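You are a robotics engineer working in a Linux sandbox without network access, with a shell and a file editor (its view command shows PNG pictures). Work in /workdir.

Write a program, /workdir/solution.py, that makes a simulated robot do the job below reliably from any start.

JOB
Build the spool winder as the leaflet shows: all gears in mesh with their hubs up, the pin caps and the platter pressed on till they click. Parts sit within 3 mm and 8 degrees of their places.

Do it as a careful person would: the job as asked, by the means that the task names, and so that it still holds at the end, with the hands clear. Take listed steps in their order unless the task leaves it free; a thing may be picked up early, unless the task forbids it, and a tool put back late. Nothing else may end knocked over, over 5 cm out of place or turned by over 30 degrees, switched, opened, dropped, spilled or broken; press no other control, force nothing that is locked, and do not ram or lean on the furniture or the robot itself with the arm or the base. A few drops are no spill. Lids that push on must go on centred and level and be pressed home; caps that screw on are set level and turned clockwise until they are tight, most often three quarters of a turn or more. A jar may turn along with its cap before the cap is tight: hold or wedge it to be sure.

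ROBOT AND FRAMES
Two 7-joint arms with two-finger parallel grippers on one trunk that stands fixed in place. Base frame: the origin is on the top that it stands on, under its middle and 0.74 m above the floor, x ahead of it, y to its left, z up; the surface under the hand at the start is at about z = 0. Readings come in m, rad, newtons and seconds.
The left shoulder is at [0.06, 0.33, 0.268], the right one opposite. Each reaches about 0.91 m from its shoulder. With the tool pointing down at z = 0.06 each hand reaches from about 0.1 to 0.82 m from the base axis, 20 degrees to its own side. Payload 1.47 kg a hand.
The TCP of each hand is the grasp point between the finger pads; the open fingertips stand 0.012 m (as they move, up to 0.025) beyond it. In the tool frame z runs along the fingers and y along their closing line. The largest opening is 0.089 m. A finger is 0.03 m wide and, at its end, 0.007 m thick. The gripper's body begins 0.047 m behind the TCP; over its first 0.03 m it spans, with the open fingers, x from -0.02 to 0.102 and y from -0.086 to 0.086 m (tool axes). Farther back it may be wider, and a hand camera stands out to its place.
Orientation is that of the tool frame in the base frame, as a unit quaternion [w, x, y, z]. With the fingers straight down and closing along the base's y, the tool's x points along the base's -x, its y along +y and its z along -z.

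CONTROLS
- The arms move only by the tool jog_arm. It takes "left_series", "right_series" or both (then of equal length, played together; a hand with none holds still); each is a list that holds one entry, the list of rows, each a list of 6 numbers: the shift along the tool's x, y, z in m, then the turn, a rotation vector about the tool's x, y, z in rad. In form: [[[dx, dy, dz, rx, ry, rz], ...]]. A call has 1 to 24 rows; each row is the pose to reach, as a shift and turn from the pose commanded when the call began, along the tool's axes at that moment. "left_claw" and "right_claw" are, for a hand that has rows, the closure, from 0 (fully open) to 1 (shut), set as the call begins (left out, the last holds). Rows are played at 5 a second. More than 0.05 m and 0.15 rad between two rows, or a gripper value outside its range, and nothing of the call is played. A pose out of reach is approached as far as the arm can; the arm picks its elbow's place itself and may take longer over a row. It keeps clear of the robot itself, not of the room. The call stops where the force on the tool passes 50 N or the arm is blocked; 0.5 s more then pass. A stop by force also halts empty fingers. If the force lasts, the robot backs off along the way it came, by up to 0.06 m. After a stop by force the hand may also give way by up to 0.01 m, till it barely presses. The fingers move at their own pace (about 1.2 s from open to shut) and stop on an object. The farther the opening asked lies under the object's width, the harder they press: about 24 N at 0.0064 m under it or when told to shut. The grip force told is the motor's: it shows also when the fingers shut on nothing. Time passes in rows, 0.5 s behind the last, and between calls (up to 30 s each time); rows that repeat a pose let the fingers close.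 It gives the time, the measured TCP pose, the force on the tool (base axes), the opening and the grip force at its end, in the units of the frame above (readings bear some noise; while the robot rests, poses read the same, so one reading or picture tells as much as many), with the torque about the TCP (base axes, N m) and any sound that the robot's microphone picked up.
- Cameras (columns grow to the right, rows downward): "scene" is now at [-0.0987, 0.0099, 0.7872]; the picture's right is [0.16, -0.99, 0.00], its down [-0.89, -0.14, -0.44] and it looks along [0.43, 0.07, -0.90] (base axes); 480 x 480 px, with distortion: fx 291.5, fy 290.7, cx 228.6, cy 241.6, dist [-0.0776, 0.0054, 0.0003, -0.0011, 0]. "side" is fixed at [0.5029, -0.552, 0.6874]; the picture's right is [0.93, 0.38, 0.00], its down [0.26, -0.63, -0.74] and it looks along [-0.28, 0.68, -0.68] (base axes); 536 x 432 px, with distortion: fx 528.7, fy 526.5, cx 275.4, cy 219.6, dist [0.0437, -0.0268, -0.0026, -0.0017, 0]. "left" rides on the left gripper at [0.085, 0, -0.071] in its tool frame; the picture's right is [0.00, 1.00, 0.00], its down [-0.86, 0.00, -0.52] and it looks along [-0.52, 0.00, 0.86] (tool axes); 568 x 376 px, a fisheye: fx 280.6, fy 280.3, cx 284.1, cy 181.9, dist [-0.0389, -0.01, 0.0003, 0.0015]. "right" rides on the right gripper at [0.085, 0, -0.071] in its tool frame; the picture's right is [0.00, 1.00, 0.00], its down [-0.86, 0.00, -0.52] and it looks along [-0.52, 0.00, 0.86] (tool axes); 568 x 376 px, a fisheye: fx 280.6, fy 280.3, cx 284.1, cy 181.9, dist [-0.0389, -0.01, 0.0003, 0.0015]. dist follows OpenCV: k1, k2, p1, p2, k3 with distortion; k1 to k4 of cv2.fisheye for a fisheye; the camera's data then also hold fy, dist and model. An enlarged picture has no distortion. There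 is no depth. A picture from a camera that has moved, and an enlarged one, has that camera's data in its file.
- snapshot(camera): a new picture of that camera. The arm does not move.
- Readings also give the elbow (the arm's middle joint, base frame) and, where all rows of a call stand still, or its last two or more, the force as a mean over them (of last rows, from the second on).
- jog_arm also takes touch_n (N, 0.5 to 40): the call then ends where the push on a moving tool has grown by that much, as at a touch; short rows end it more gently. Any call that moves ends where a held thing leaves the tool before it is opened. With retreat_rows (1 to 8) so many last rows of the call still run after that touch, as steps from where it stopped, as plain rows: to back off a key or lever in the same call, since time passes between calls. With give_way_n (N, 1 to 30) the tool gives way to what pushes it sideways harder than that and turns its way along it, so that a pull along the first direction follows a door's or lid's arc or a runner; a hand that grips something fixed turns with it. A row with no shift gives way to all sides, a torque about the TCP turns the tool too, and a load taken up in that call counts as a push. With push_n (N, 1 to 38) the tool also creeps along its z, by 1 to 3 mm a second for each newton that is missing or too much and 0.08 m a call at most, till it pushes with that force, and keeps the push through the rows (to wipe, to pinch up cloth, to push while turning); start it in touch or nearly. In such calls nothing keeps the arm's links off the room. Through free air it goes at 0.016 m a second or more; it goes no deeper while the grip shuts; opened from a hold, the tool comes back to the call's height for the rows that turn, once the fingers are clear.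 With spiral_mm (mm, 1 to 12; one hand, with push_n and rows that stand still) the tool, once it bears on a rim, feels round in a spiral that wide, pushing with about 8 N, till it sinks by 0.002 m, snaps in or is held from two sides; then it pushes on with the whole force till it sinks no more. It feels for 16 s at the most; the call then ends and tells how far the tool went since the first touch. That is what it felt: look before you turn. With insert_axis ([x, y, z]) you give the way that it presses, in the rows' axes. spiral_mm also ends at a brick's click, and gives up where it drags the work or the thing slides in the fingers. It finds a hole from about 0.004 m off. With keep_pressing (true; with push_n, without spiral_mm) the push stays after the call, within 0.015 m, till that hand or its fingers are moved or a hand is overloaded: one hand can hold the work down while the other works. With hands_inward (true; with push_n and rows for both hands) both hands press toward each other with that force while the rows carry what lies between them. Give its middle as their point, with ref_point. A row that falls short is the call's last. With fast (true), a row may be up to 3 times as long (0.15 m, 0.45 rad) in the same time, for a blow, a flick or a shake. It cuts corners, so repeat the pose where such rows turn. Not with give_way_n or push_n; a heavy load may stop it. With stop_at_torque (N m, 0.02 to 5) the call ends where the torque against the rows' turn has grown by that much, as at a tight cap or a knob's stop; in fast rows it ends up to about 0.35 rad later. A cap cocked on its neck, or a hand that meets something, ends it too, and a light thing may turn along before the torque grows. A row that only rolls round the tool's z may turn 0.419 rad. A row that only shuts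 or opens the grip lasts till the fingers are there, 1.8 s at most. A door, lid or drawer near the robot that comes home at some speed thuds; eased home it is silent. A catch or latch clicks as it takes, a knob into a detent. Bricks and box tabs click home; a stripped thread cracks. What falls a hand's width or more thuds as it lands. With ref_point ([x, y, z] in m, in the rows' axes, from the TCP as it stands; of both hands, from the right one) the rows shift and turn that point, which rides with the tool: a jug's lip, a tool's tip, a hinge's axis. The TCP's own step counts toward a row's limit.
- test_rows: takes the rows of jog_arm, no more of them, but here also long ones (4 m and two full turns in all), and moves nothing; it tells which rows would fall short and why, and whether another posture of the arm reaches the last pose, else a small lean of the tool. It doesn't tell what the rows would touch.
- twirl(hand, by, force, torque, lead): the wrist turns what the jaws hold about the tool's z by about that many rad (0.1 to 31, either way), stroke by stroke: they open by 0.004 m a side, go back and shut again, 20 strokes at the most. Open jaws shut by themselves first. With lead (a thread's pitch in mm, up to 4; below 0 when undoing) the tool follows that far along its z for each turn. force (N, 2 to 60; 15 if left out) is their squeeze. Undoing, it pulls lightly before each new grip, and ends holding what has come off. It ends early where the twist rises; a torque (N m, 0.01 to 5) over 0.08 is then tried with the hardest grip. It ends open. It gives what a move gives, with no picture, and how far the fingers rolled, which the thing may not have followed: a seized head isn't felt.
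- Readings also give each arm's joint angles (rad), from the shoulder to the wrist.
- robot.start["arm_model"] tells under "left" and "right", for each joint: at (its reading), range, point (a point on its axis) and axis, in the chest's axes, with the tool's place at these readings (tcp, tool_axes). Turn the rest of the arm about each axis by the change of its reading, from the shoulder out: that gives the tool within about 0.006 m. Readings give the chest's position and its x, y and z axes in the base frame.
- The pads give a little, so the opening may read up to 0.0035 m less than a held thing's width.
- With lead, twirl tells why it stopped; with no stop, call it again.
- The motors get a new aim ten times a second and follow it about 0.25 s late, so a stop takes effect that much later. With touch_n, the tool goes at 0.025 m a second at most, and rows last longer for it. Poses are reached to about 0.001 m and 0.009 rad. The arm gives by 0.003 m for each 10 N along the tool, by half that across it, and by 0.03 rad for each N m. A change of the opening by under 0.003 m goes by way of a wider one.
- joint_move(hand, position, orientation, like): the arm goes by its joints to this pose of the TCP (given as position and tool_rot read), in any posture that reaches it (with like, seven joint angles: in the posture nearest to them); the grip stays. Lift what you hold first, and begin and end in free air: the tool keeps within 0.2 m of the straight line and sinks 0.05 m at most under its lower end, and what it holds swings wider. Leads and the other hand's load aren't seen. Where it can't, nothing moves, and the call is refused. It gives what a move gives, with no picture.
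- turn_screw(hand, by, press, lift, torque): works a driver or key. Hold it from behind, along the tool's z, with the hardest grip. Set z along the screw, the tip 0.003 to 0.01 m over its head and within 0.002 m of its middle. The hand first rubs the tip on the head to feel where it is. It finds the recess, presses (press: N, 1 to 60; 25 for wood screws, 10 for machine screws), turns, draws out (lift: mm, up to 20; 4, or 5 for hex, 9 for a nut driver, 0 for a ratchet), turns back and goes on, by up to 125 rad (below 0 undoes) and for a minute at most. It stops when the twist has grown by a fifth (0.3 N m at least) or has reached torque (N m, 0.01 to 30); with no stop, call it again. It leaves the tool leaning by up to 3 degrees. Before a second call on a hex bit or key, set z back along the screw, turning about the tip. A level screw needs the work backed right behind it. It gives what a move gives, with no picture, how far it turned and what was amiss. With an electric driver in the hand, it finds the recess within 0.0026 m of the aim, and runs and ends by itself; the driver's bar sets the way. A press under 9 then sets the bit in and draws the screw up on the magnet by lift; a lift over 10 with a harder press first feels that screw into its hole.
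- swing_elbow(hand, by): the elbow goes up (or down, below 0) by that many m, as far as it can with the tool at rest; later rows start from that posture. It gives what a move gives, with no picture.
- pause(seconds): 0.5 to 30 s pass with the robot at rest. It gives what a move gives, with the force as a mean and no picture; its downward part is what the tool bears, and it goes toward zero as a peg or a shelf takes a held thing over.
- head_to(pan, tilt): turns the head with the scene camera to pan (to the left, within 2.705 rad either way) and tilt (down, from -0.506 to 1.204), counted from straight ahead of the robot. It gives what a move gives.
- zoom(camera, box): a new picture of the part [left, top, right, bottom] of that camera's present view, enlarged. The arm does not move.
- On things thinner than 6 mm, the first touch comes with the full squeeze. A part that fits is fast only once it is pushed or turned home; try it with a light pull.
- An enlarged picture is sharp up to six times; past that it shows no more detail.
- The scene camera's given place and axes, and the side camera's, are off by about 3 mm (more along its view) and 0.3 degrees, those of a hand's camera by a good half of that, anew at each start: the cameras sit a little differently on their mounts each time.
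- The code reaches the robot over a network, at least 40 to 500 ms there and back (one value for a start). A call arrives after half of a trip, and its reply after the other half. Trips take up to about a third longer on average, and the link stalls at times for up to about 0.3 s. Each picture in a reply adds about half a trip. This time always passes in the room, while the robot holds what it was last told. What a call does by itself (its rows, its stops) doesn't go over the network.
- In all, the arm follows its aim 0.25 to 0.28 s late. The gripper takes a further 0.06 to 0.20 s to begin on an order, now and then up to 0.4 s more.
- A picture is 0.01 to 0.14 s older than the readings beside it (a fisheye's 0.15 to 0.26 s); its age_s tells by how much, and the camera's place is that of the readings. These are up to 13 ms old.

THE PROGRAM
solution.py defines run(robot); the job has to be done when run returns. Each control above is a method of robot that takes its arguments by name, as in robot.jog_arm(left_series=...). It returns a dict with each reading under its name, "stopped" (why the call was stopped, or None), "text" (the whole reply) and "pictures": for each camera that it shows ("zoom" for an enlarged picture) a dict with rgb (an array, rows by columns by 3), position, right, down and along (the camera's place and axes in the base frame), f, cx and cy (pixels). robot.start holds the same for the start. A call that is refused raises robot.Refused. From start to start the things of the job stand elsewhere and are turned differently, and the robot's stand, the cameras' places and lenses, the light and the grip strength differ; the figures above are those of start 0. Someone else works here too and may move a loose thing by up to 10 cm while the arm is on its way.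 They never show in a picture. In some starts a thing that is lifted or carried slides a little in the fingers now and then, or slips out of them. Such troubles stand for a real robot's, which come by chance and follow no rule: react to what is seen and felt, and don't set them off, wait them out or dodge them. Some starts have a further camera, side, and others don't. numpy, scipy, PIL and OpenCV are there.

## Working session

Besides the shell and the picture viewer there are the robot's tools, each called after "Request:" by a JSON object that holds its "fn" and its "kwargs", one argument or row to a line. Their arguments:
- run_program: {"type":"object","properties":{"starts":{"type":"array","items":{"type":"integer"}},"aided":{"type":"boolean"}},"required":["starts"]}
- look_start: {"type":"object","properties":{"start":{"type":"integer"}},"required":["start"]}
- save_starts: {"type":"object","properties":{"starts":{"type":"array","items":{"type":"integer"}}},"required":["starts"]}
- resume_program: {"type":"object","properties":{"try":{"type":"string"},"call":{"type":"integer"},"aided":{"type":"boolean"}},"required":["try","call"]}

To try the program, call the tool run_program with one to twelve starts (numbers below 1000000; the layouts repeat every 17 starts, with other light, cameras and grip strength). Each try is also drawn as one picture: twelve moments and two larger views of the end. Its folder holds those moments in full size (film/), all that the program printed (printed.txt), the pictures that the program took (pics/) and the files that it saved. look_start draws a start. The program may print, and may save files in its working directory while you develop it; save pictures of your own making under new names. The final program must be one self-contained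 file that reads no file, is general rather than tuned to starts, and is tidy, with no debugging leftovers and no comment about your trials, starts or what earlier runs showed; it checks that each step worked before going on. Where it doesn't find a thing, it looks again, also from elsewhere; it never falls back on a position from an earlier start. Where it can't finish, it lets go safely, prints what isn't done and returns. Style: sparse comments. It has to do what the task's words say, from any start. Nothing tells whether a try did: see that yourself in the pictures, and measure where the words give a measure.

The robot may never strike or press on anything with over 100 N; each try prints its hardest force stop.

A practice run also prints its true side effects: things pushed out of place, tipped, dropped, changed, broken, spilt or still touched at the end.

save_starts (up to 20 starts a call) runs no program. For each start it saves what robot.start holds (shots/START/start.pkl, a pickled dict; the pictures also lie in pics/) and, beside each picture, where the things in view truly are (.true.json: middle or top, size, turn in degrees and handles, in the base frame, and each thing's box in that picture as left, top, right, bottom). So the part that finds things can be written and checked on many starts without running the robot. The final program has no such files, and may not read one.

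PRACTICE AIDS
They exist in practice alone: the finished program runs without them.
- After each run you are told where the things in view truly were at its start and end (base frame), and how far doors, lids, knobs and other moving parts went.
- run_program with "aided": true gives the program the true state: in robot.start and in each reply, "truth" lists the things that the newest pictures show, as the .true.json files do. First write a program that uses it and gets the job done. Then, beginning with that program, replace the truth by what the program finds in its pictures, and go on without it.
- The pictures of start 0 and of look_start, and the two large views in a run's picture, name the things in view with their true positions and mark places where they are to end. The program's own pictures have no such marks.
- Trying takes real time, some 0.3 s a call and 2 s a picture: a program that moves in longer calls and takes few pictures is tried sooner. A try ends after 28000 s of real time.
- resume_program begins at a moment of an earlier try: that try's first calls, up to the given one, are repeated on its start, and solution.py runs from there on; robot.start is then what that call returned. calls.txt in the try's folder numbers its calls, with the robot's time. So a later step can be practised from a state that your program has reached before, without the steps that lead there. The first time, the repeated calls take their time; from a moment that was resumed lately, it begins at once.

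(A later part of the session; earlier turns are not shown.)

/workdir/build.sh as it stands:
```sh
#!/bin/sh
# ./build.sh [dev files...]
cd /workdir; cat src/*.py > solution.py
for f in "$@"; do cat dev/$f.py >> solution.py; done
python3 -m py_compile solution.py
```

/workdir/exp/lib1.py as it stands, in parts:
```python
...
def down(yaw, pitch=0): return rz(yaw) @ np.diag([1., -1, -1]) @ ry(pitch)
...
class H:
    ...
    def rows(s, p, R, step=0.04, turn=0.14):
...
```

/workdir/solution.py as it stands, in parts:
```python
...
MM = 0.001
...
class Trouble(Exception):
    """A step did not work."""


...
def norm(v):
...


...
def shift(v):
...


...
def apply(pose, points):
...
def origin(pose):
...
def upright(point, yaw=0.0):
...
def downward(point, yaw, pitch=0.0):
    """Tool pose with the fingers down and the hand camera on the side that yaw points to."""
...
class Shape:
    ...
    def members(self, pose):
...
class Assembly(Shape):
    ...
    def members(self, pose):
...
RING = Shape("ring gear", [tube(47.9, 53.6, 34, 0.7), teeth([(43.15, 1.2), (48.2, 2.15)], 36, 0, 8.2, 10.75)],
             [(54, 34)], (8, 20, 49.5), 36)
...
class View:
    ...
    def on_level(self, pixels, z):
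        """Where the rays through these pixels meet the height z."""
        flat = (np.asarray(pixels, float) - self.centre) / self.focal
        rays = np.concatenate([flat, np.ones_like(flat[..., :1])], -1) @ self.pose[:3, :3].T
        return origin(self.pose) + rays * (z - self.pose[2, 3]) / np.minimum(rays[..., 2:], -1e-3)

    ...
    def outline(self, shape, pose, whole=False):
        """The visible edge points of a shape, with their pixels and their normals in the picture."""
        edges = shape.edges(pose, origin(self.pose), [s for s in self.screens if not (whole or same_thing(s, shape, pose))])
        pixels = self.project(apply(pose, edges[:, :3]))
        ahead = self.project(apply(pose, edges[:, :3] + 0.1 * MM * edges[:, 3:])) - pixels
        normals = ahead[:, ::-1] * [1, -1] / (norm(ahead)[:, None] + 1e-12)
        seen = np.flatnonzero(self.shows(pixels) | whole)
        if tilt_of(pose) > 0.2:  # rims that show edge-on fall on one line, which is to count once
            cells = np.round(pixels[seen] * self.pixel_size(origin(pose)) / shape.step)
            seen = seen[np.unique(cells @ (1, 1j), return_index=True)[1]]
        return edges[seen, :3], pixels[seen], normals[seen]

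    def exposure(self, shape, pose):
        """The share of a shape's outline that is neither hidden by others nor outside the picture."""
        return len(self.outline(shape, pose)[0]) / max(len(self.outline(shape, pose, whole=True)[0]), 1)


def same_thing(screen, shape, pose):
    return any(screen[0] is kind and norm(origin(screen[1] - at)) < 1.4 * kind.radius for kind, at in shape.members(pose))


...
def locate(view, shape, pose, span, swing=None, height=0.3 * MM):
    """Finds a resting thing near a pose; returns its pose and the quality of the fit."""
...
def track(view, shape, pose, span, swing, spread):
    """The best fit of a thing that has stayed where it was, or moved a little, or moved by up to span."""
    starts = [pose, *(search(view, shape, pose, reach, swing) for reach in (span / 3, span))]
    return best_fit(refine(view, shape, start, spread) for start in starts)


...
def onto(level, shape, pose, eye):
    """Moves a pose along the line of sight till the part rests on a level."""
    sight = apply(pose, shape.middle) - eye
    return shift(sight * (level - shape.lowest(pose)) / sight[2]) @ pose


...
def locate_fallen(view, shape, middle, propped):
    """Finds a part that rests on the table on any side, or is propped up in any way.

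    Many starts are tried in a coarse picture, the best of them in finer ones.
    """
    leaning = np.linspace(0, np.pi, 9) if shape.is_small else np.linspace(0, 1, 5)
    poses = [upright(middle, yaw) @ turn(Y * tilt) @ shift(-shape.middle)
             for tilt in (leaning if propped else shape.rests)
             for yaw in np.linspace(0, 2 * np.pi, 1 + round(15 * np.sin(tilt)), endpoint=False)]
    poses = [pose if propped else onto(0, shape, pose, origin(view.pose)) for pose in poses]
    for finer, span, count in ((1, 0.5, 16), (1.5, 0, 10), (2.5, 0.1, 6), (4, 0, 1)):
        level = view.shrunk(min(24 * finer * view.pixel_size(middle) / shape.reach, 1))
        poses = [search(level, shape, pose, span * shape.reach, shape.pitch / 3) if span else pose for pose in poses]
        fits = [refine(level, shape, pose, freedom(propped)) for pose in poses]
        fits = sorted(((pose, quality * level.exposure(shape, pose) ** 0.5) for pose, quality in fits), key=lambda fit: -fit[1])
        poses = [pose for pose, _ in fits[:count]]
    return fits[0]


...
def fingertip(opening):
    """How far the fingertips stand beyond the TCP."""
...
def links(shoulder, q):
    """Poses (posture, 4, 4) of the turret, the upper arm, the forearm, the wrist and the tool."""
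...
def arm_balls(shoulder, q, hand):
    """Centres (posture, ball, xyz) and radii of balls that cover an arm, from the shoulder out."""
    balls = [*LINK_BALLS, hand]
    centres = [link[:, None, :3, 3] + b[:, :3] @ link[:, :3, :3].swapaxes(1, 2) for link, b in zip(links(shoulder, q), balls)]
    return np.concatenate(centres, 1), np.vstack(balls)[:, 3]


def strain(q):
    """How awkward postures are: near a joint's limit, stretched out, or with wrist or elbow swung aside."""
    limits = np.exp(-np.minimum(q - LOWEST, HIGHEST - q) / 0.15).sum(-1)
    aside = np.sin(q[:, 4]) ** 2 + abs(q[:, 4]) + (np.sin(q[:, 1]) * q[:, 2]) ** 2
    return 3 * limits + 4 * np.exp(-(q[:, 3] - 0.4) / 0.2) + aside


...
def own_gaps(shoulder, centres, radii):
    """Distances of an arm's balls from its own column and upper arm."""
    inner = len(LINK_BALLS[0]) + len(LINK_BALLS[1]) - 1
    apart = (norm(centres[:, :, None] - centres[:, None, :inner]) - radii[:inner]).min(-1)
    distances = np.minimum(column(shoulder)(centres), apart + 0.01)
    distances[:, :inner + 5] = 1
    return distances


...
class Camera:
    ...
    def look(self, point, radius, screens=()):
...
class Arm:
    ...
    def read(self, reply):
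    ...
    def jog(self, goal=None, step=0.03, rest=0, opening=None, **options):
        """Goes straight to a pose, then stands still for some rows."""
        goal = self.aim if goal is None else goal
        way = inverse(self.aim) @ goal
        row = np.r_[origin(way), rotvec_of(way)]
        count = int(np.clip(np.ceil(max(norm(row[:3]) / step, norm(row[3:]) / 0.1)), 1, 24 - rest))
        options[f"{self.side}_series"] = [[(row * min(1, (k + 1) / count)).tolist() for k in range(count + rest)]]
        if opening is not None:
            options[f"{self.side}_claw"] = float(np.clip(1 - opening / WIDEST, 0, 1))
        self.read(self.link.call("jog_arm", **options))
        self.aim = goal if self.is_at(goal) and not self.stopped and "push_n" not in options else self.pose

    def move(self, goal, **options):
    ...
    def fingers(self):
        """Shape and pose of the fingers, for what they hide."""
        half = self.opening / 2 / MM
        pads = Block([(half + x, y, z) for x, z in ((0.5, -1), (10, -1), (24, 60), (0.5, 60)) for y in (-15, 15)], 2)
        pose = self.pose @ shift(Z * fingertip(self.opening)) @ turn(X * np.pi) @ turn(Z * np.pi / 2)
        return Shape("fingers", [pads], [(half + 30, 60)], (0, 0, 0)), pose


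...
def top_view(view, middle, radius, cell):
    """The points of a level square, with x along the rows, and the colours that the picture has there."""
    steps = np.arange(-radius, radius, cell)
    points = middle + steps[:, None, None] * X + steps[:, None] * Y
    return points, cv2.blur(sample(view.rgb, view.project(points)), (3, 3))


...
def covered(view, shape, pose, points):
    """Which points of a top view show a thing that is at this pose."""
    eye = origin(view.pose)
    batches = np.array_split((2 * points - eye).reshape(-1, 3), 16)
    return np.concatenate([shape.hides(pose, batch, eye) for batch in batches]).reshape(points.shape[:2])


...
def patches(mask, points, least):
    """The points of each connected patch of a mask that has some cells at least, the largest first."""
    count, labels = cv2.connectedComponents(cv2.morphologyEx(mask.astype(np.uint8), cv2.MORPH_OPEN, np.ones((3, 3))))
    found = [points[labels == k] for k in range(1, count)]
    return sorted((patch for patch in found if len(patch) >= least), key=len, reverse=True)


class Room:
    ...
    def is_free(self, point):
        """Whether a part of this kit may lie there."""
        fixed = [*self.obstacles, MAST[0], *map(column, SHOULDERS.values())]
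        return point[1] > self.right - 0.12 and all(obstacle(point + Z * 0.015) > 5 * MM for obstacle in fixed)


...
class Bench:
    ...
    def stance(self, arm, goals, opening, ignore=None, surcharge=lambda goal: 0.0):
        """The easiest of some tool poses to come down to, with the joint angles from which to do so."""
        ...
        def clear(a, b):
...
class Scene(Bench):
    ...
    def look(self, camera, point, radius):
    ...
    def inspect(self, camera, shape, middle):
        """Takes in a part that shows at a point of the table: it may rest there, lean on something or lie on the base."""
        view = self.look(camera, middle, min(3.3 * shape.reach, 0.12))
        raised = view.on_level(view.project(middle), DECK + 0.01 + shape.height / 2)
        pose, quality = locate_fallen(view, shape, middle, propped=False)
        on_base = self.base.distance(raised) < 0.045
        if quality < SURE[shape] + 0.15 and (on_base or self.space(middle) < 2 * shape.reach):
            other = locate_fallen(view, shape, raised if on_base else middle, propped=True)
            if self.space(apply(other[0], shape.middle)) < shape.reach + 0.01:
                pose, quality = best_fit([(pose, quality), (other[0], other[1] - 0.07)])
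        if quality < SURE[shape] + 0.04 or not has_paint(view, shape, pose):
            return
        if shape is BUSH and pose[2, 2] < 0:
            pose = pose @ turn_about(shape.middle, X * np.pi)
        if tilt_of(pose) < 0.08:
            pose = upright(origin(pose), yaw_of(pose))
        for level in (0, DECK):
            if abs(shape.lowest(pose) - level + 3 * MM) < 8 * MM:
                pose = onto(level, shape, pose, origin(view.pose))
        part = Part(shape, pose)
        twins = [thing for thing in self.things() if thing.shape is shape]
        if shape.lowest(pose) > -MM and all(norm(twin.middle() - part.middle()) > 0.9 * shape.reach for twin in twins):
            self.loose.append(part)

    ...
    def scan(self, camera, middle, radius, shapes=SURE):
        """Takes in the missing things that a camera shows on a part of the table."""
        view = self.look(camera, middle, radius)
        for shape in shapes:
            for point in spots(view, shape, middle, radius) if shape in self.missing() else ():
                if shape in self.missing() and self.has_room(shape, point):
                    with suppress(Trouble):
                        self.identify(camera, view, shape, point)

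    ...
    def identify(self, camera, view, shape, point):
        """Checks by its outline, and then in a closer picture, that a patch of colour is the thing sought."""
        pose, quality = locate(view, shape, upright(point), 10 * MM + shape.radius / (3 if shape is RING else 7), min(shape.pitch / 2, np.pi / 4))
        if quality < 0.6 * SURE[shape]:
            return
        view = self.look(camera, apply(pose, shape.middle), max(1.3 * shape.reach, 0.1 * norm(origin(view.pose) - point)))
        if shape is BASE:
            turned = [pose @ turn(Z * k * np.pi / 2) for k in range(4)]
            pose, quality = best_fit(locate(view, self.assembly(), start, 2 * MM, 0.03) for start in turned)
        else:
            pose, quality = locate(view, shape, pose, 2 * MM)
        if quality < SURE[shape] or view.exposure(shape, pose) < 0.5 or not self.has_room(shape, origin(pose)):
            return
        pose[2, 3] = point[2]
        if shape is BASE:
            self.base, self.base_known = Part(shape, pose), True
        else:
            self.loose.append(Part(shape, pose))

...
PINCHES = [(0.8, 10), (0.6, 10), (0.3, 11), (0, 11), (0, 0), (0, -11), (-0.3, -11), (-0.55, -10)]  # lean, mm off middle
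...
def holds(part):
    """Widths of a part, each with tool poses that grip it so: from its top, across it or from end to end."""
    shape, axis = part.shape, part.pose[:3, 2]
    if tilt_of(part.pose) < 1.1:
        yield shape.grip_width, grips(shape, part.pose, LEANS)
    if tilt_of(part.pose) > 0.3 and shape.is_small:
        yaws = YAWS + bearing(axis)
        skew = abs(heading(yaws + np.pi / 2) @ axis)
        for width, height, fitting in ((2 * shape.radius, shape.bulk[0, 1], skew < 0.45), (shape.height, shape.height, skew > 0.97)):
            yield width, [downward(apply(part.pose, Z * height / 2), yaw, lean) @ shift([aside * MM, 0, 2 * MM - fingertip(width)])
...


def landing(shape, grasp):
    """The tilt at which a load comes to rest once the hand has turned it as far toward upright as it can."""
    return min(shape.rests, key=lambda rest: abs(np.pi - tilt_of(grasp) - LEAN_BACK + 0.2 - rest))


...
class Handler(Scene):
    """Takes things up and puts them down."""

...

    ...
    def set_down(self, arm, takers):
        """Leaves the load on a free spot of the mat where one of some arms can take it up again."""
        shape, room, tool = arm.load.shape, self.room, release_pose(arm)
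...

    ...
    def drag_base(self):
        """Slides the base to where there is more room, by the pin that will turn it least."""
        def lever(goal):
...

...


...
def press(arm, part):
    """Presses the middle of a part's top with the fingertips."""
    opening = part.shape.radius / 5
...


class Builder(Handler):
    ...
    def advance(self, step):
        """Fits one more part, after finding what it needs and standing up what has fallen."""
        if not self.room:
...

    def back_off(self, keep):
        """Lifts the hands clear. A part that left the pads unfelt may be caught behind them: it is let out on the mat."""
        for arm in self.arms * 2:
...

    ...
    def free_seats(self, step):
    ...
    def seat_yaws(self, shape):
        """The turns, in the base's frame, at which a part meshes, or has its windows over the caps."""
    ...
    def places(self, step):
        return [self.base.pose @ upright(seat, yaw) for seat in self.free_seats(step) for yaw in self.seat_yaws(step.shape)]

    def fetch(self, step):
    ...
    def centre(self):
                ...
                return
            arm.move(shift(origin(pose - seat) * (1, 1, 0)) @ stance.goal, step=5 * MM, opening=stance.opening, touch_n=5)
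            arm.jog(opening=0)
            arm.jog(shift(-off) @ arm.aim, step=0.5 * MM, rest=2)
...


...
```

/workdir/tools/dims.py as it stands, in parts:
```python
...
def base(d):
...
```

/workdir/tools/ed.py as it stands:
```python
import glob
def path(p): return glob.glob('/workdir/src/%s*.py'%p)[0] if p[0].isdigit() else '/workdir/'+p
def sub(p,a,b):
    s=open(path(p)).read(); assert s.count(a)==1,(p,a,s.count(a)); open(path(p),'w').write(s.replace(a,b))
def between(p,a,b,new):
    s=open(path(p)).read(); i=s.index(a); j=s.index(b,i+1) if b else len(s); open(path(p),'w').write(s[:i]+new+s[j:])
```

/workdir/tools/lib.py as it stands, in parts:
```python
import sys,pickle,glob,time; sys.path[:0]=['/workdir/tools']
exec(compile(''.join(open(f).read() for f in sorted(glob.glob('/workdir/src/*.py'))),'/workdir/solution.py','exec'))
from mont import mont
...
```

```bash
cd /workdir/tools && python3 - <<'E'
from ed import *
import re,glob,ast
sub('20','''        edges = shape.edges(pose, origin(self.pose), [s for s in self.screens if not (whole or same_thing(s, shape, pose))])
''','''        screens = [screen for screen in self.screens if not (whole or same_thing(screen, shape, pose))]
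        edges = shape.edges(pose, origin(self.pose), screens)
''')
sub('20','''    return any(screen[0] is kind and norm(origin(screen[1] - at)) < 1.4 * kind.radius for kind, at in shape.members(pose))
''','''    other, place = screen
    return any(other is kind and norm(origin(place - at)) < 1.4 * kind.radius for kind, at in shape.members(pose))
''')
sub('20','''        fits = sorted(((pose, quality * level.exposure(shape, pose) ** 0.5) for pose, quality in fits), key=lambda fit: -fit[1])
''','''        fits = [(pose, quality * level.exposure(shape, pose) ** 0.5) for pose, quality in fits]
        fits.sort(key=lambda fit: -fit[1])
''')
sub('30','''    centres = [link[:, None, :3, 3] + b[:, :3] @ link[:, :3, :3].swapaxes(1, 2) for link, b in zip(links(shoulder, q), balls)]
''','''    centres = [link[:, None, :3, 3] + own[:, :3] @ link[:, :3, :3].swapaxes(1, 2)
               for link, own in zip(links(shoulder, q), balls)]
''')
sub('60','Takes in a part that shows at a point of the table: it may rest there, lean on something or lie on the base.','Takes in a part that shows at a point of the table: it may rest there, lean or lie on the base.')
sub('60','''        pose, quality = locate(view, shape, upright(point), 10 * MM + shape.radius / (3 if shape is RING else 7), min(shape.pitch / 2, np.pi / 4))
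''','''        span = 10 * MM + shape.radius / (3 if shape is RING else 7)
        pose, quality = locate(view, shape, upright(point), span, min(shape.pitch / 2, np.pi / 4))
''')
sub('60','''        view = self.look(camera, apply(pose, shape.middle), max(1.3 * shape.reach, 0.1 * norm(origin(view.pose) - point)))
''','''        radius = max(1.3 * shape.reach, 0.1 * norm(origin(view.pose) - point))
        view = self.look(camera, apply(pose, shape.middle), radius)
''')
between('65','        for width, height, fitting in ((2','\n\ndef landing','''        across, endwise = (2 * shape.radius, shape.bulk[0, 1], skew < 0.45), (shape.height, shape.height, skew > 0.97)
        for width, height, fitting in (across, endwise):
            middle = apply(part.pose, Z * height / 2)
            yield width, [downward(middle, yaw, lean) @ shift([aside * MM, 0, 2 * MM - fingertip(width)])
                          for yaw, (lean, aside) in product(yaws[fitting], PINCHES)]
''')
sub('70','Lifts the hands clear. A part that left the pads unfelt may be caught behind them: it is let out on the mat.','Lifts the hands clear. A part that may be caught behind the pads is let out on the mat.')
sub('70','''        return [self.base.pose @ upright(seat, yaw) for seat in self.free_seats(step) for yaw in self.seat_yaws(step.shape)]
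''','''        ways = product(self.free_seats(step), self.seat_yaws(step.shape))
        return [self.base.pose @ upright(seat, yaw) for seat, yaw in ways]
''')
sub('70','''            arm.move(shift(origin(pose - seat) * (1, 1, 0)) @ stance.goal, step=5 * MM, opening=stance.opening, touch_n=5)
''','''            goal = shift(origin(pose - seat) * (1, 1, 0)) @ stance.goal
            arm.move(goal, step=5 * MM, opening=stance.opening, touch_n=5)
''')
drop=['A step did not work.']*0+[
"Where the rays through these pixels meet the height z.",
"Moves a pose along the line of sight till the part rests on a level.",
"Distances of an arm's balls from its own column and upper arm.",
"Goes straight to a pose, then stands still for some rows.",
"Shape and pose of the fingers, for what they hide.",
"Which points of a top view show a thing that is at this pose.",
"The points of each connected patch of a mask that has some cells at least, the largest first.",
"Whether a part of this kit may lie there.",
"Takes in the missing things that a camera shows on a part of the table.",
"Presses the middle of a part's top with the fingertips.",
"The share of a shape's outline that is neither hidden by others nor outside the picture.",
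"The visible edge points of a shape, with their pixels and their normals in the picture.",
"Checks by its outline, and then in a closer picture, that a patch of colour is the thing sought.",
"The best fit of a thing that has stayed where it was, or moved a little, or moved by up to span.",
"How awkward postures are: near a joint's limit, stretched out, or with wrist or elbow swung aside.",
"Leaves the load on a free spot of the mat where one of some arms can take it up again.",
"Slides the base to where there is more room, by the pin that will turn it least.",
"Fits one more part, after finding what it needs and standing up what has fallen.",
"The points of a level square, with x along the rows, and the colours that the picture has there.",
"Takes things up and puts them down.",
]
for d in drop:
    n=0
    for f in glob.glob('/workdir/src/*.py'):
        s=open(f).read(); s2,k=re.subn(r' +"""'+re.escape(d)+r'"""\n\n?','',s); n+=k
        if k: open(f,'w').write(s2)
    assert n==1,d
E
cd /workdir && ./build.sh && awk 'length>120' solution.py | wc -l; grep -c '"""' solution.py; grep -n "open(\|pickle\|import \|truth\|start [0-9]\|trial\|TODO\|debug" solution.py; cd tools && python3 plan.py 0 8 | cut -c1-400
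```

```text
0
68
3:import re
4:from collections import namedtuple
5:from contextlib import suppress
6:from itertools import islice, product
8:import cv2
9:import numpy as np
10:from scipy.spatial import ConvexHull
11:from scipy.spatial.distance import cdist
12:from scipy.spatial.transform import Rotation
381:        trial = pose @ turn(Z * angle)
382:        points, pixels, normals = view.outline(shape, trial)
385:        flow = np.array([view.project(apply(trial, points) + way * MM) - pixels for way in ways]) / MM
390:            best = (scores.max(), shift(moves[scores.argmax()] @ np.array(ways)) @ trial)
0 9s sun:L4>L4 bush:R9(4)>R6 bush:R14>R6 bush:L6/16>L3/16 bush:R7>R7 plan:R5>R4 plan:R5>R4 plan:L6>L7 cap:R7>R3 cap:R7>R3 cap:R11>R4 ring:R4>R2 plat:L5>L2
8 8s sun:R6/16(4)>R2/16 sun:L11>L12q-2.7(7) bush:L14(7)>L13q-2.7(7) bush:L14(7)>L13q-2.7(7) bush:L19(7)>L18q-2.6(7) plan:L12(7)>L13q-2.7(7) plan:L12(7)>L13q-2.7(7) plan:L19(7)>L16q-2.6(7) cap:L13(7)>L11q-2.7(7) cap:L14(7)>L11q-2.7(7) cap:L24(8)>L15q-2.7(8) ring:L9(7)>L9q-2.6(7) plat:L9(7)>L9q-2.7(7)
```

```bash
cd /workdir && sed -i 's/\btrial\b/turned/g' src/20_fit.py && ./build.sh && cp -r src src_031 && md5sum solution.py && ls runs/030_start154 && head -c 600 runs/030_start154/calls.txt; grep -c -i snap runs/030_start154/calls.txt
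```

```text
4b57072a351af4a62dea7042cfb80e80  solution.py
calls.txt
film
film.png
log.txt
pics
printed.txt
solution.py
views.pkl
1 3.5 s joint_move
2 7.2 s joint_move
3 7.3 s zoom
4 7.5 s zoom
5 7.8 s zoom
6 8.2 s zoom
7 8.6 s zoom
8 9.0 s zoom
9 9.4 s zoom
10 9.8 s zoom
11 10.1 s zoom
12 10.6 s zoom
13 10.8 s zoom
14 11.1 s zoom
15 11.3 s zoom
16 11.8 s zoom
17 12.2 s zoom
18 12.4 s zoom
19 12.7 s zoom
20 13.0 s zoom
21 14.2 s zoom
22 14.5 s zoom
23 14.8 s zoom
24 15.1 s zoom
25 15.3 s zoom
26 15.7 s zoom
27 16.2 s zoom
28 16.7 s zoom
29 17.4 s zoom
30 17.9 s zoom
31 19.4 s zoom
32 20.9 s zoom
33 21.1 s zoom
34 22.3 s zoom
35 22.8 s zoom
36 23.2 s zoom
37 24.4 s zoom
38 24.7 s zoom
39 24.9 s zoom
40 25.0 s zoom
41 25.20
```

Request:
{"fn": "run_program", "kwargs": {
  "starts": [155,156,157,158,159,160,161,162,163,164,165,166]
}}

```text
start 155: the program ran to its end; ended at 505 s after 307 calls; force stops 0; side effects: none; picture: runs/031_start155/film.png
truly, at the start (base frame, m): winder base middle [0.289, 0.177, 0.041], turned -178.0 degrees; sun gear middle [0.252, -0.09, 0.01], turned -147.0 degrees; bronze bush middle [0.216, -0.041, 0.01], turned -75.0 degrees; planet gear middle [0.405, -0.178, 0.01], turned -16.0 degrees; bronze bush middle [0.372, 0.037, 0.01], turned -81.0 degrees; planet gear middle [0.162, 0.177, 0.01], turned 7.0 degrees; bronze bush middle [0.588, -0.086, 0.01], turned -6.0 degrees; planet gear middle [0.431, 0.008, 0.01], turned 7.0 degrees; ring gear middle [0.219, 0.37, 0.017], turned 126.0 degrees; pin cap middle [0.419, 0.073, 0.006], turned 53.0 degrees; pin cap middle [0.357, -0.083, 0.006], turned 104.0 degrees; pin cap middle [0.224, 0.063, 0.006], turned -67.0 degrees; spool platter middle [0.38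, 0.367, 0.024], turned -169.0 degrees; spool winder leaflet middle [0.636, 0.156, 0.133], turned -88.0 degrees; radio module middle [0.403, -0.282, 0.019], turned -96.0 degrees; relay middle [0.403, -0.339, 0.012], turned -83.0 degrees
truly, at the end (base frame, m): winder base middle [0.289, 0.177, 0.041], turned -178.0 degrees; sun gear middle [0.29, 0.173, 0.064], turned -133.0 degrees; bronze bush middle [0.315, 0.189, 0.064], turned -133.0 degrees; planet gear middle [0.315, 0.189, 0.064], turned -59.0 degrees; bronze bush middle [0.291, 0.143, 0.064], turned -65.0 degrees; planet gear middle [0.263, 0.186, 0.064], turned 153.0 degrees; bronze bush middle [0.263, 0.187, 0.064], turned -107.0 degrees; planet gear middle [0.291, 0.143, 0.064], turned -26.0 degrees; ring gear middle [0.291, 0.173, 0.071], turned 178.0 degrees; pin cap middle [0.315, 0.188, 0.08], turned -4.0 degrees; pin cap middle [0.291, 0.142, 0.08], turned -104.0 degrees; pin cap middle [0.263, 0.186, 0.08], turned -18.0 degrees; spool platter middle [0.291, 0.173, 0.106], turned -178.0 degrees

start 156: the program ran to its end; ended at 469 s after 329 calls; force stops 0; side effects: none; picture: runs/031_start156/film.png
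truly, at the start (base frame, m): winder base middle [0.145, -0.087, 0.041], turned 172.0 degrees; sun gear middle [0.575, -0.157, 0.01], turned -114.0 degrees; bronze bush middle [0.393, 0.054, 0.01], turned -136.0 degrees; planet gear middle [0.335, 0.203, 0.01], turned -61.0 degrees; bronze bush middle [0.235, 0.116, 0.01], turned 161.0 degrees; planet gear middle [0.395, -0.214, 0.01], turned -137.0 degrees; bronze bush middle [0.241, -0.265, 0.01], turned -67.0 degrees; planet gear middle [0.325, -0.019, 0.01], turned -161.0 degrees; ring gear middle [0.274, 0.346, 0.017], turned 145.0 degrees; pin cap middle [0.379, 0.091, 0.006], turned -35.0 degrees; pin cap middle [0.433, 0.065, 0.006], turned -35.0 degrees; pin cap middle [0.452, 0.006, 0.006], turned -146.0 degrees; spool platter middle [0.444, 0.323, 0.024], turned 162.0 degrees; spool winder leaflet middle [0.647, 0.106, 0.133], turned -88.0 degrees; radio module middle [0.403, -0.332, 0.019], turned -96.0 degrees; relay middle [0.403, -0.389, 0.012], turned -83.0 degrees
truly, at the end (base frame, m): winder base middle [0.145, -0.088, 0.041], turned 172.0 degrees; sun gear middle [0.145, -0.093, 0.064], turned -55.0 degrees; bronze bush middle [0.141, -0.122, 0.064], turned -167.0 degrees; planet gear middle [0.121, -0.075, 0.064], turned 175.0 degrees; bronze bush middle [0.121, -0.074, 0.064], turned 48.0 degrees; planet gear middle [0.173, -0.081, 0.064], turned -38.0 degrees; bronze bush middle [0.173, -0.082, 0.064], turned 26.0 degrees; planet gear middle [0.141, -0.122, 0.064], turned 55.0 degrees; ring gear middle [0.145, -0.094, 0.071], turned 108.0 degrees; pin cap middle [0.121, -0.074, 0.08], turned -117.0 degrees; pin cap middle [0.14, -0.123, 0.08], turned 16.0 degrees; pin cap middle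 [0.173, -0.082, 0.08], turned 118.0 degrees; spool platter middle [0.145, -0.094, 0.106], turned -8.0 degrees

start 157: the program ran to its end; ended at 441 s after 308 calls; force stops 0; side effects: none; picture: runs/031_start157/film.png
truly, at the start (base frame, m): winder base middle [0.328, 0.158, 0.041], turned -81.0 degrees; sun gear middle [0.481, 0.237, 0.01], turned 153.0 degrees; bronze bush middle [0.175, 0.183, 0.01], turned -143.0 degrees; planet gear middle [0.206, -0.046, 0.01], turned 133.0 degrees; bronze bush middle [0.464, 0.015, 0.01], turned 126.0 degrees; planet gear middle [0.452, -0.175, 0.01], turned 75.0 degrees; bronze bush middle [0.484, 0.117, 0.01], turned -127.0 degrees; planet gear middle [0.328, 0.029, 0.01], turned -59.0 degrees; ring gear middle [0.195, 0.425, 0.017], turned -16.0 degrees; pin cap middle [0.233, 0.262, 0.006], turned 8.0 degrees; pin cap middle [0.481, 0.062, 0.006], turned 52.0 degrees; pin cap middle [0.445, 0.141, 0.006], turned 18.0 degrees; spool platter middle [0.423, 0.375, 0.024], turned 66.0 degrees; spool winder leaflet middle [0.642, 0.161, 0.133], turned -90.0 degrees; radio module middle [0.403, -0.282, 0.019], turned -96.0 degrees
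truly, at the end (base frame, m): winder base middle [0.328, 0.158, 0.041], turned -81.0 degrees; sun gear middle [0.333, 0.16, 0.064], turned 146.0 degrees; bronze bush middle [0.315, 0.182, 0.064], turned -31.0 degrees; planet gear middle [0.314, 0.182, 0.064], turned 70.0 degrees; bronze bush middle [0.323, 0.132, 0.064], turned 138.0 degrees; planet gear middle [0.323, 0.132, 0.064], turned -143.0 degrees; bronze bush middle [0.363, 0.164, 0.064], turned -72.0 degrees; planet gear middle [0.363, 0.164, 0.064], turned 38.0 degrees; ring gear middle [0.333, 0.159, 0.071], turned -76.0 degrees; pin cap middle [0.314, 0.182, 0.08], turned 29.0 degrees; pin cap middle [0.363, 0.164, 0.08], turned 121.0 degrees; pin cap middle [0.323, 0.131, 0.08], turned 86.0 degrees; spool platter middle [0.333, 0.159, 0.106], turned -21.0 degrees

start 158: the program ran to its end; ended at 722 s after 375 calls; force stops 0; side effects: none; picture: runs/031_start158/film.png
truly, at the start (base frame, m): winder base middle [0.394, 0.329, 0.041], turned -82.0 degrees; sun gear middle [0.386, 0.135, 0.01], turned 166.0 degrees; bronze bush middle [0.356, 0.074, 0.01], turned 100.0 degrees; planet gear middle [0.268, 0.318, 0.01], turned 76.0 degrees; bronze bush middle [0.233, 0.148, 0.01], turned 69.0 degrees; planet gear middle [0.181, 0.171, 0.01], turned -77.0 degrees; bronze bush middle [0.32, 0.107, 0.01], turned 53.0 degrees; planet gear middle [0.452, 0.039, 0.01], turned 40.0 degrees; ring gear middle [0.084, 0.493, 0.017], turned 129.0 degrees; pin cap middle [0.168, 0.263, 0.006], turned -96.0 degrees; pin cap middle [0.083, 0.176, 0.006], turned 58.0 degrees; pin cap middle [0.285, 0.151, 0.006], turned -71.0 degrees; spool platter middle [0.36, 0.529, 0.024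], turned 164.0 degrees; radio module middle [0.353, -0.132, 0.019], turned -96.0 degrees; spool winder leaflet middle [0.592, 0.311, 0.133], turned -90.0 degrees; relay middle [0.353, -0.189, 0.012], turned -83.0 degrees
truly, at the end (base frame, m): winder base middle [0.395, 0.327, 0.041], turned -82.0 degrees; sun gear middle [0.4, 0.328, 0.064], turned 175.0 degrees; bronze bush middle [0.43, 0.332, 0.064], turned 164.0 degrees; planet gear middle [0.431, 0.333, 0.064], turned 6.0 degrees; bronze bush middle [0.389, 0.3, 0.064], turned -14.0 degrees; planet gear middle [0.382, 0.351, 0.064], turned 158.0 degrees; bronze bush middle [0.382, 0.351, 0.064], turned 31.0 degrees; planet gear middle [0.39, 0.299, 0.064], turned 69.0 degrees; ring gear middle [0.401, 0.328, 0.071], turned 74.0 degrees; pin cap middle [0.389, 0.3, 0.08], turned -102.0 degrees; pin cap middle [0.382, 0.352, 0.08], turned 81.0 degrees; pin cap middle [0.43, 0.332, 0.08], turned -16.0 degrees; spool platter middle [0.401, 0.328, 0.106], turned 99.0 degrees

start 159: the program ran to its end; ended at 500 s after 310 calls; force stops 0; side effects: none; picture: runs/031_start159/film.png
truly, at the start (base frame, m): winder base middle [0.392, 0.183, 0.041], turned -90.0 degrees; sun gear middle [0.589, -0.16, 0.01], turned -133.0 degrees; bronze bush middle [0.498, 0.047, 0.01], turned -11.0 degrees; planet gear middle [0.453, -0.038, 0.01], turned 43.0 degrees; bronze bush middle [0.06, 0.072, 0.01], turned 10.0 degrees; planet gear middle [0.347, -0.005, 0.01], turned 173.0 degrees; bronze bush middle [0.241, -0.061, 0.01], turned 16.0 degrees; planet gear middle [0.235, 0.206, 0.01], turned -100.0 degrees; ring gear middle [0.236, 0.397, 0.017], turned 116.0 degrees; pin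 cap middle [0.398, -0.071, 0.006], turned -39.0 degrees; pin cap middle [0.228, 0.058, 0.006], turned 2.0 degrees; pin cap middle [0.306, -0.078, 0.006], turned -138.0 degrees; spool platter middle [0.414, 0.374, 0.024], turned -81.0 degrees; spool winder leaflet middle [0.64, 0.176, 0.133], turned -86.0 degrees; radio module middle [0.403, -0.282, 0.019], turned -96.0 degrees; relay middle [0.403, -0.339, 0.012], turned -83.0 degrees
truly, at the end (base frame, m): winder base middle [0.392, 0.183, 0.041], turned -90.0 degrees; sun gear middle [0.397, 0.183, 0.064], turned -74.0 degrees; bronze bush middle [0.383, 0.157, 0.064], turned -52.0 degrees; planet gear middle [0.427, 0.182, 0.064], turned -32.0 degrees; bronze bush middle [0.383, 0.209, 0.064], turned 161.0 degrees; planet gear middle [0.383, 0.157, 0.064], turned -90.0 degrees; bronze bush middle [0.427, 0.183, 0.064], turned 77.0 degrees; planet gear middle [0.383, 0.208, 0.064], turned -60.0 degrees; ring gear middle [0.398, 0.182, 0.071], turned 35.0 degrees; pin cap middle [0.427, 0.183, 0.08], turned 9.0 degrees; pin cap middle [0.382, 0.209, 0.08], turned 47.0 degrees; pin cap middle [0.382, 0.157, 0.08], turned 132.0 degrees; spool platter middle [0.398, 0.182, 0.106], turned -90.0 degrees

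start 160: the program ran to its end; ended at 608 s after 377 calls; force stops 0; side effects: none; picture: runs/031_start160/film.png
truly, at the start (base frame, m): winder base middle [0.209, 0.162, 0.041], turned 172.0 degrees; sun gear middle [0.311, -0.259, 0.01], turned -169.0 degrees; bronze bush middle [0.372, 0.028, 0.01], turned -141.0 degrees; planet gear middle [0.084, -0.01, 0.01], turned -15.0 degrees; bronze bush middle [0.298, -0.208, 0.01], turned -114.0 degrees; planet gear middle [0.311, 0.0, 0.01], turned 81.0 degrees; bronze bush middle [0.388, 0.166, 0.01], turned 119.0 degrees; planet gear middle [0.331, 0.189, 0.01], turned -144.0 degrees; ring gear middle [0.241, 0.37, 0.017], turned 127.0 degrees; pin cap middle [0.332, -0.164, 0.006], turned 99.0 degrees; pin cap middle [0.094, 0.153, 0.006], turned 103.0 degrees; pin cap middle [0.229, 0.021, 0.006], turned -133.0 degrees; spool platter middle [0.398, 0.294, 0.024], turned 90.0 degrees; spool winder leaflet middle [0.592, 0.111, 0.133], turned -90.0 degrees; radio module middle [0.353, -0.332, 0.019], turned -96.0 degrees
truly, at the end (base frame, m): winder base middle [0.209, 0.163, 0.041], turned 172.0 degrees; sun gear middle [0.209, 0.158, 0.064], turned -117.0 degrees; bronze bush middle [0.204, 0.129, 0.064], turned -176.0 degrees; planet gear middle [0.185, 0.176, 0.064], turned -125.0 degrees; bronze bush middle [0.185, 0.176, 0.064], turned -151.0 degrees; planet gear middle [0.204, 0.129, 0.064], turned -158.0 degrees; bronze bush middle [0.236, 0.17, 0.064], turned 104.0 degrees; planet gear middle [0.235, 0.17, 0.064], turned -116.0 degrees; ring gear middle [0.207, 0.16, 0.071], turned 179.0 degrees; pin cap middle [0.204, 0.128, 0.08], turned -118.0 degrees; pin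 cap middle [0.184, 0.176, 0.08], turned -114.0 degrees; pin cap middle [0.236, 0.169, 0.08], turned -171.0 degrees; spool platter middle [0.207, 0.16, 0.106], turned -7.0 degrees
planet gear: the planet gear is no longer where it was
stopped by Trouble('the platter may still be off the middle')

start 161: the program ran to its end; ended at 836 s after 504 calls; force stops 0; side effects: none; picture: runs/031_start161/film.png
truly, at the start (base frame, m): winder base middle [0.226, 0.372, 0.041], turned -150.0 degrees; sun gear middle [0.064, 0.144, 0.01], turned 164.0 degrees; bronze bush middle [0.405, 0.082, 0.01], turned 6.0 degrees; planet gear middle [0.365, 0.197, 0.01], turned -80.0 degrees; bronze bush middle [0.358, 0.291, 0.01], turned -25.0 degrees; planet gear middle [0.442, 0.267, 0.01], turned 167.0 degrees; bronze bush middle [0.515, 0.357, 0.01], turned -53.0 degrees; planet gear middle [0.175, 0.083, 0.01], turned 138.0 degrees; ring gear middle [0.232, 0.582, 0.017], turned 21.0 degrees; pin cap middle [0.264, 0.203, 0.006], turned -28.0 degrees; pin cap middle [0.475, 0.175, 0.006], turned 9.0 degrees; pin cap middle [0.428, 0.157, 0.006], turned 126.0 degrees; spool platter middle [0.435, 0.505, 0.024], turned 107.0 degrees; radio module middle [0.403, -0.082, 0.019], turned -96.0 degrees; relay middle [0.403, -0.139, 0.012], turned -83.0 degrees; blade fuse middle [0.403, -0.199, 0.014], turned -90.0 degrees
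truly, at the end (base frame, m): winder base middle [0.226, 0.372, 0.041], turned -150.0 degrees; sun gear middle [0.229, 0.368, 0.064], turned -104.0 degrees; bronze bush middle [0.244, 0.342, 0.064], turned -97.0 degrees; planet gear middle [0.244, 0.394, 0.064], turned -2.0 degrees; bronze bush middle [0.198, 0.367, 0.064], turned 20.0 degrees; planet gear middle [0.244, 0.342, 0.064], turned 61.0 degrees; bronze bush middle [0.244, 0.394, 0.064], turned 82.0 degrees; planet gear middle [0.198, 0.368, 0.064], turned -31.0 degrees; ring gear middle [0.229, 0.368, 0.071], turned 5.0 degrees; pin cap middle [0.199, 0.367, 0.08], turned 44.0 degrees; pin cap middle [0.244, 0.342, 0.08], turned -135.0 degrees; pin cap middle [0.243, 0.394, 0.08], turned -40.0 degrees; spool platter middle [0.229, 0.368, 0.106], turned 91.0 degrees
planet gear: the planet gear did not go on
pin cap: the pin cap slipped out of the fingers

start 162: the program ran to its end; ended at 434 s after 295 calls; force stops 0; side effects: none; picture: runs/031_start162/film.png
truly, at the start (base frame, m): winder base middle [0.351, 0.144, 0.041], turned -100.0 degrees; sun gear middle [0.329, 0.286, 0.01], turned 77.0 degrees; bronze bush middle [0.504, 0.135, 0.01], turned 106.0 degrees; planet gear middle [0.347, -0.103, 0.01], turned -34.0 degrees; bronze bush middle [0.311, 0.006, 0.01], turned 67.0 degrees; planet gear middle [0.143, 0.201, 0.01], turned 45.0 degrees; bronze bush middle [0.428, -0.105, 0.01], turned 71.0 degrees; planet gear middle [0.27, -0.135, 0.01], turned 18.0 degrees; ring gear middle [0.21, 0.382, 0.017], turned -68.0 degrees; pin cap middle [0.232, 0.043, 0.006], turned 99.0 degrees; pin cap middle [0.255, -0.043, 0.006], turned -173.0 degrees; pin cap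 middle [0.169, 0.116, 0.006], turned 84.0 degrees; spool platter middle [0.384, 0.41, 0.024], turned 149.0 degrees; spool winder leaflet middle [0.646, 0.161, 0.133], turned -91.0 degrees; radio module middle [0.403, -0.282, 0.019], turned -96.0 degrees; relay middle [0.403, -0.339, 0.012], turned -83.0 degrees
truly, at the end (base frame, m): winder base middle [0.351, 0.144, 0.041], turned -100.0 degrees; sun gear middle [0.356, 0.143, 0.064], turned 37.0 degrees; bronze bush middle [0.345, 0.171, 0.064], turned 143.0 degrees; planet gear middle [0.385, 0.138, 0.064], turned -130.0 degrees; bronze bush middle [0.337, 0.12, 0.064], turned -1.0 degrees; planet gear middle [0.346, 0.171, 0.064], turned -10.0 degrees; bronze bush middle [0.386, 0.138, 0.064], turned -148.0 degrees; planet gear middle [0.337, 0.12, 0.064], turned 141.0 degrees; ring gear middle [0.357, 0.143, 0.071], turned -64.0 degrees; pin cap middle [0.385, 0.138, 0.08], turned -180.0 degrees; pin cap middle [0.336, 0.12, 0.08], turned -64.0 degrees; pin cap middle [0.345, 0.171, 0.08], turned 13.0 degrees; spool platter middle [0.357, 0.143, 0.106], turned 81.0 degrees

start 163: the program ran to its end; ended at 463 s after 319 calls; force stops 0; side effects: none; picture: runs/031_start163/film.png
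truly, at the start (base frame, m): winder base middle [0.416, 0.176, 0.041], turned -169.0 degrees; sun gear middle [0.175, 0.247, 0.01], turned -98.0 degrees; bronze bush middle [0.239, -0.076, 0.01], turned 171.0 degrees; planet gear middle [0.284, -0.17, 0.01], turned 39.0 degrees; bronze bush middle [0.116, 0.026, 0.01], turned -168.0 degrees; planet gear middle [0.46, 0.051, 0.01], turned -177.0 degrees; bronze bush middle [0.27, 0.058, 0.01], turned -146.0 degrees; planet gear middle [0.361, -0.025, 0.01], turned 118.0 degrees; ring gear middle [0.193, 0.416, 0.017], turned 29.0 degrees; pin cap middle [0.312, 0.067, 0.006], turned 85.0 degrees; pin cap middle [0.245, 0.102, 0.006], turned -100.0 degrees; pin cap middle [0.169, -0.04, 0.006], turned -112.0 degrees; spool platter middle [0.363, 0.378, 0.024], turned 99.0 degrees; spool winder leaflet middle [0.652, 0.109, 0.133], turned -90.0 degrees; radio module middle [0.403, -0.282, 0.019], turned -96.0 degrees
truly, at the end (base frame, m): winder base middle [0.417, 0.177, 0.041], turned -169.0 degrees; sun gear middle [0.418, 0.173, 0.064], turned 176.0 degrees; bronze bush middle [0.424, 0.143, 0.064], turned -30.0 degrees; planet gear middle [0.424, 0.143, 0.064], turned -45.0 degrees; bronze bush middle [0.44, 0.192, 0.064], turned 53.0 degrees; planet gear middle [0.389, 0.182, 0.064], turned 46.0 degrees; bronze bush middle [0.389, 0.182, 0.064], turned -161.0 degrees; planet gear middle [0.44, 0.192, 0.064], turned 132.0 degrees; ring gear middle [0.418, 0.172, 0.071], turned 58.0 degrees; pin cap middle [0.424, 0.143, 0.08], turned 4.0 degrees; pin cap middle [0.44, 0.192, 0.08], turned -177.0 degrees; pin cap middle [0.389, 0.182, 0.08], turned 16.0 degrees; spool platter middle [0.418, 0.172, 0.106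], turned 71.0 degrees
sun gear: the sun gear is no longer where it was

start 164: the program ran to its end; ended at 492 s after 295 calls; force stops 0; side effects: none; picture: runs/031_start164/film.png
truly, at the start (base frame, m): winder base middle [0.314, 0.171, 0.041], turned 89.0 degrees; sun gear middle [0.171, 0.241, 0.01], turned -162.0 degrees; bronze bush middle [0.316, 0.031, 0.01], turned -164.0 degrees; planet gear middle [0.451, 0.185, 0.01], turned -77.0 degrees; bronze bush middle [0.408, 0.128, 0.01], turned -88.0 degrees; planet gear middle [0.452, 0.027, 0.01], turned -140.0 degrees; bronze bush middle [0.112, 0.059, 0.01], turned 177.0 degrees; planet gear middle [0.342, -0.147, 0.01], turned 72.0 degrees; ring gear middle [0.243, 0.399, 0.017], turned 9.0 degrees; pin cap middle [0.409, -0.145, 0.006], turned -97.0 degrees; pin cap middle [0.506, 0.189, 0.006], turned 162.0 degrees; pin cap middle [0.461, 0.136, 0.006], turned -49.0 degrees; spool platter middle [0.402, 0.396, 0.024], turned 96.0 degrees; spool winder leaflet middle [0.641, 0.195, 0.133], turned -93.0 degrees
truly, at the end (base frame, m): winder base middle [0.315, 0.172, 0.041], turned 89.0 degrees; sun gear middle [0.31, 0.172, 0.064], turned -162.0 degrees; bronze bush middle [0.325, 0.146, 0.064], turned 179.0 degrees; planet gear middle [0.325, 0.198, 0.064], turned 22.0 degrees; bronze bush middle [0.28, 0.172, 0.064], turned -86.0 degrees; planet gear middle [0.325, 0.146, 0.064], turned 114.0 degrees; bronze bush middle [0.325, 0.198, 0.064], turned -169.0 degrees; planet gear middle [0.28, 0.172, 0.064], turned 146.0 degrees; ring gear middle [0.31, 0.171, 0.071], turned -7.0 degrees; pin cap middle [0.324, 0.146, 0.08], turned -1.0 degrees; pin cap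 middle [0.325, 0.198, 0.08], turned 41.0 degrees; pin cap middle [0.28, 0.172, 0.08], turned 24.0 degrees; spool platter middle [0.31, 0.171, 0.106], turned 89.0 degrees
pin cap: the pin cap is no longer where it was

start 165: the program ran to its end; ended at 481 s after 318 calls; force stops 0; side effects: none; picture: runs/031_start165/film.png
truly, at the start (base frame, m): winder base middle [0.202, 0.055, 0.041], turned 104.0 degrees; sun gear middle [0.36, 0.06, 0.01], turned 131.0 degrees; bronze bush middle [0.302, -0.173, 0.01], turned 135.0 degrees; planet gear middle [0.143, -0.121, 0.01], turned 140.0 degrees; bronze bush middle [0.402, -0.083, 0.01], turned 150.0 degrees; planet gear middle [0.394, -0.004, 0.01], turned 14.0 degrees; bronze bush middle [0.317, -0.204, 0.01], turned -32.0 degrees; planet gear middle [0.25, -0.118, 0.01], turned -93.0 degrees; ring gear middle [0.181, 0.218, 0.017], turned -8.0 degrees; pin cap middle [0.257, -0.243, 0.006], turned 41.0 degrees; pin cap middle [0.461, -0.181, 0.006], turned -169.0 degrees; pin cap middle [0.297, -0.069, 0.006], turned -41.0 degrees; spool platter middle [0.371, 0.346, 0.024], turned 123.0 degrees; spool winder leaflet middle [0.596, 0.075, 0.133], turned -90.0 degrees; radio module middle [0.353, -0.332, 0.019], turned -96.0 degrees; relay middle [0.353, -0.389, 0.012], turned -83.0 degrees
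truly, at the end (base frame, m): winder base middle [0.202, 0.055, 0.041], turned 104.0 degrees; sun gear middle [0.198, 0.054, 0.064], turned 149.0 degrees; bronze bush middle [0.206, 0.083, 0.064], turned 87.0 degrees; planet gear middle [0.169, 0.047, 0.064], turned 44.0 degrees; bronze bush middle [0.219, 0.033, 0.064], turned -119.0 degrees; planet gear middle [0.218, 0.033, 0.064], turned 164.0 degrees; bronze bush middle [0.169, 0.046, 0.064], turned -44.0 degrees; planet gear middle [0.206, 0.082, 0.064], turned -169.0 degrees; ring gear middle [0.198, 0.054, 0.071], turned 19.0 degrees; pin cap middle [0.168, 0.046, 0.08], turned 131.0 degrees; pin cap middle [0.205, 0.083, 0.08], turned -170.0 degrees; pin cap middle [0.218, 0.032, 0.08], turned 19.0 degrees; spool platter middle [0.198, 0.054, 0.106], turned -16.0 degrees

start 166: the program ran to its end; ended at 505 s after 330 calls; force stops 0; side effects: none; picture: runs/031_start166/film.png
truly, at the start (base frame, m): winder base middle [0.286, 0.236, 0.041], turned 46.0 degrees; sun gear middle [0.423, 0.312, 0.01], turned -93.0 degrees; bronze bush middle [0.402, 0.06, 0.01], turned -41.0 degrees; planet gear middle [0.265, -0.03, 0.01], turned -169.0 degrees; bronze bush middle [0.319, 0.109, 0.01], turned 1.0 degrees; planet gear middle [0.033, 0.13, 0.01], turned 143.0 degrees; bronze bush middle [0.512, 0.019, 0.01], turned 3.0 degrees; planet gear middle [0.37, 0.373, 0.01], turned -99.0 degrees; ring gear middle [0.176, 0.449, 0.017], turned 122.0 degrees; pin cap middle [0.363, 0.083, 0.006], turned 126.0 degrees; pin cap middle [0.474, 0.446, 0.006], turned -87.0 degrees; pin cap middle [0.478, 0.187, 0.006], turned -72.0 degrees; spool platter middle [0.374, 0.516, 0.024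], turned 9.0 degrees; radio module middle [0.403, -0.182, 0.019], turned -96.0 degrees; spool winder leaflet middle [0.632, 0.296, 0.133], turned -90.0 degrees; relay middle [0.403, -0.239, 0.012], turned -83.0 degrees
truly, at the end (base frame, m): winder base middle [0.287, 0.237, 0.041], turned 46.0 degrees; sun gear middle [0.283, 0.24, 0.064], turned -115.0 degrees; bronze bush middle [0.276, 0.211, 0.064], turned 67.0 degrees; planet gear middle [0.312, 0.249, 0.064], turned -76.0 degrees; bronze bush middle [0.261, 0.261, 0.064], turned 1.0 degrees; planet gear middle [0.261, 0.261, 0.064], turned 102.0 degrees; bronze bush middle [0.312, 0.248, 0.064], turned -71.0 degrees; planet gear middle [0.277, 0.211, 0.064], turned -74.0 degrees; ring gear middle [0.284, 0.24, 0.071], turned 111.0 degrees; pin cap middle [0.312, 0.248, 0.08], turned -174.0 degrees; pin cap middle [0.261, 0.261, 0.08], turned -26.0 degrees; pin cap middle [0.276, 0.211, 0.08], turned -72.0 degrees; spool platter middle [0.284, 0.24, 0.106], turned -133.0 degrees
```

```bash
cd /workdir; tail -42 runs/031_start160/calls.txt | tr '\n' ';'; ls runs/031_start160/pics | tail -14; ls runs/031_start160/pics | wc -l; cat $(ls runs/031_start160/pics/*.json | tail -1)
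```

```text
336 528.4 s jog_arm;337 531.0 s jog_arm;338 532.4 s jog_arm;339 534.0 s jog_arm;340 535.2 s jog_arm;341 535.6 s zoom;342 540.0 s joint_move;343 541.4 s joint_move;344 543.0 s joint_move;345 544.5 s joint_move;346 546.0 s joint_move;347 547.4 s joint_move;348 548.8 s joint_move;349 551.4 s joint_move;350 551.6 s zoom;351 558.0 s jog_arm;352 560.1 s jog_arm;353 562.3 s jog_arm;354 563.5 s jog_arm;355 565.1 s jog_arm;356 566.3 s jog_arm;357 567.3 s joint_move;358 567.6 s zoom;359 573.3 s jog_arm;360 575.4 s jog_arm;361 577.4 s jog_arm;362 578.6 s jog_arm;363 580.2 s jog_arm;364 581.4 s jog_arm;365 582.5 s joint_move;366 582.8 s zoom;367 588.7 s jog_arm;368 590.6 s jog_arm;369 592.8 s jog_arm;370 594.5 s jog_arm;371 596.1 s jog_arm;372 597.4 s jog_arm;373 599.5 s joint_move;374 600.5 s joint_move;375 602.8 s joint_move;376 605.0 s joint_move;377 607.5 s joint_move;376_zoom.json
376_zoom.png
378_zoom.json
378_zoom.png
379_zoom.json
379_zoom.png
385_zoom.json
385_zoom.png
395_zoom.json
395_zoom.png
403_zoom.json
403_zoom.png
412_zoom.json
412_zoom.png
312
{"position": [0.2753, 0.2118, 0.2413], "right": [0.6107, -0.7918, -0.0014], "down": [-0.6772, -0.5232, 0.5174], "along": [-0.4104, -0.315, -0.8558], "f": 409.4, "cx": 284.2, "cy": 360.6, "age_s": 0.199}
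```

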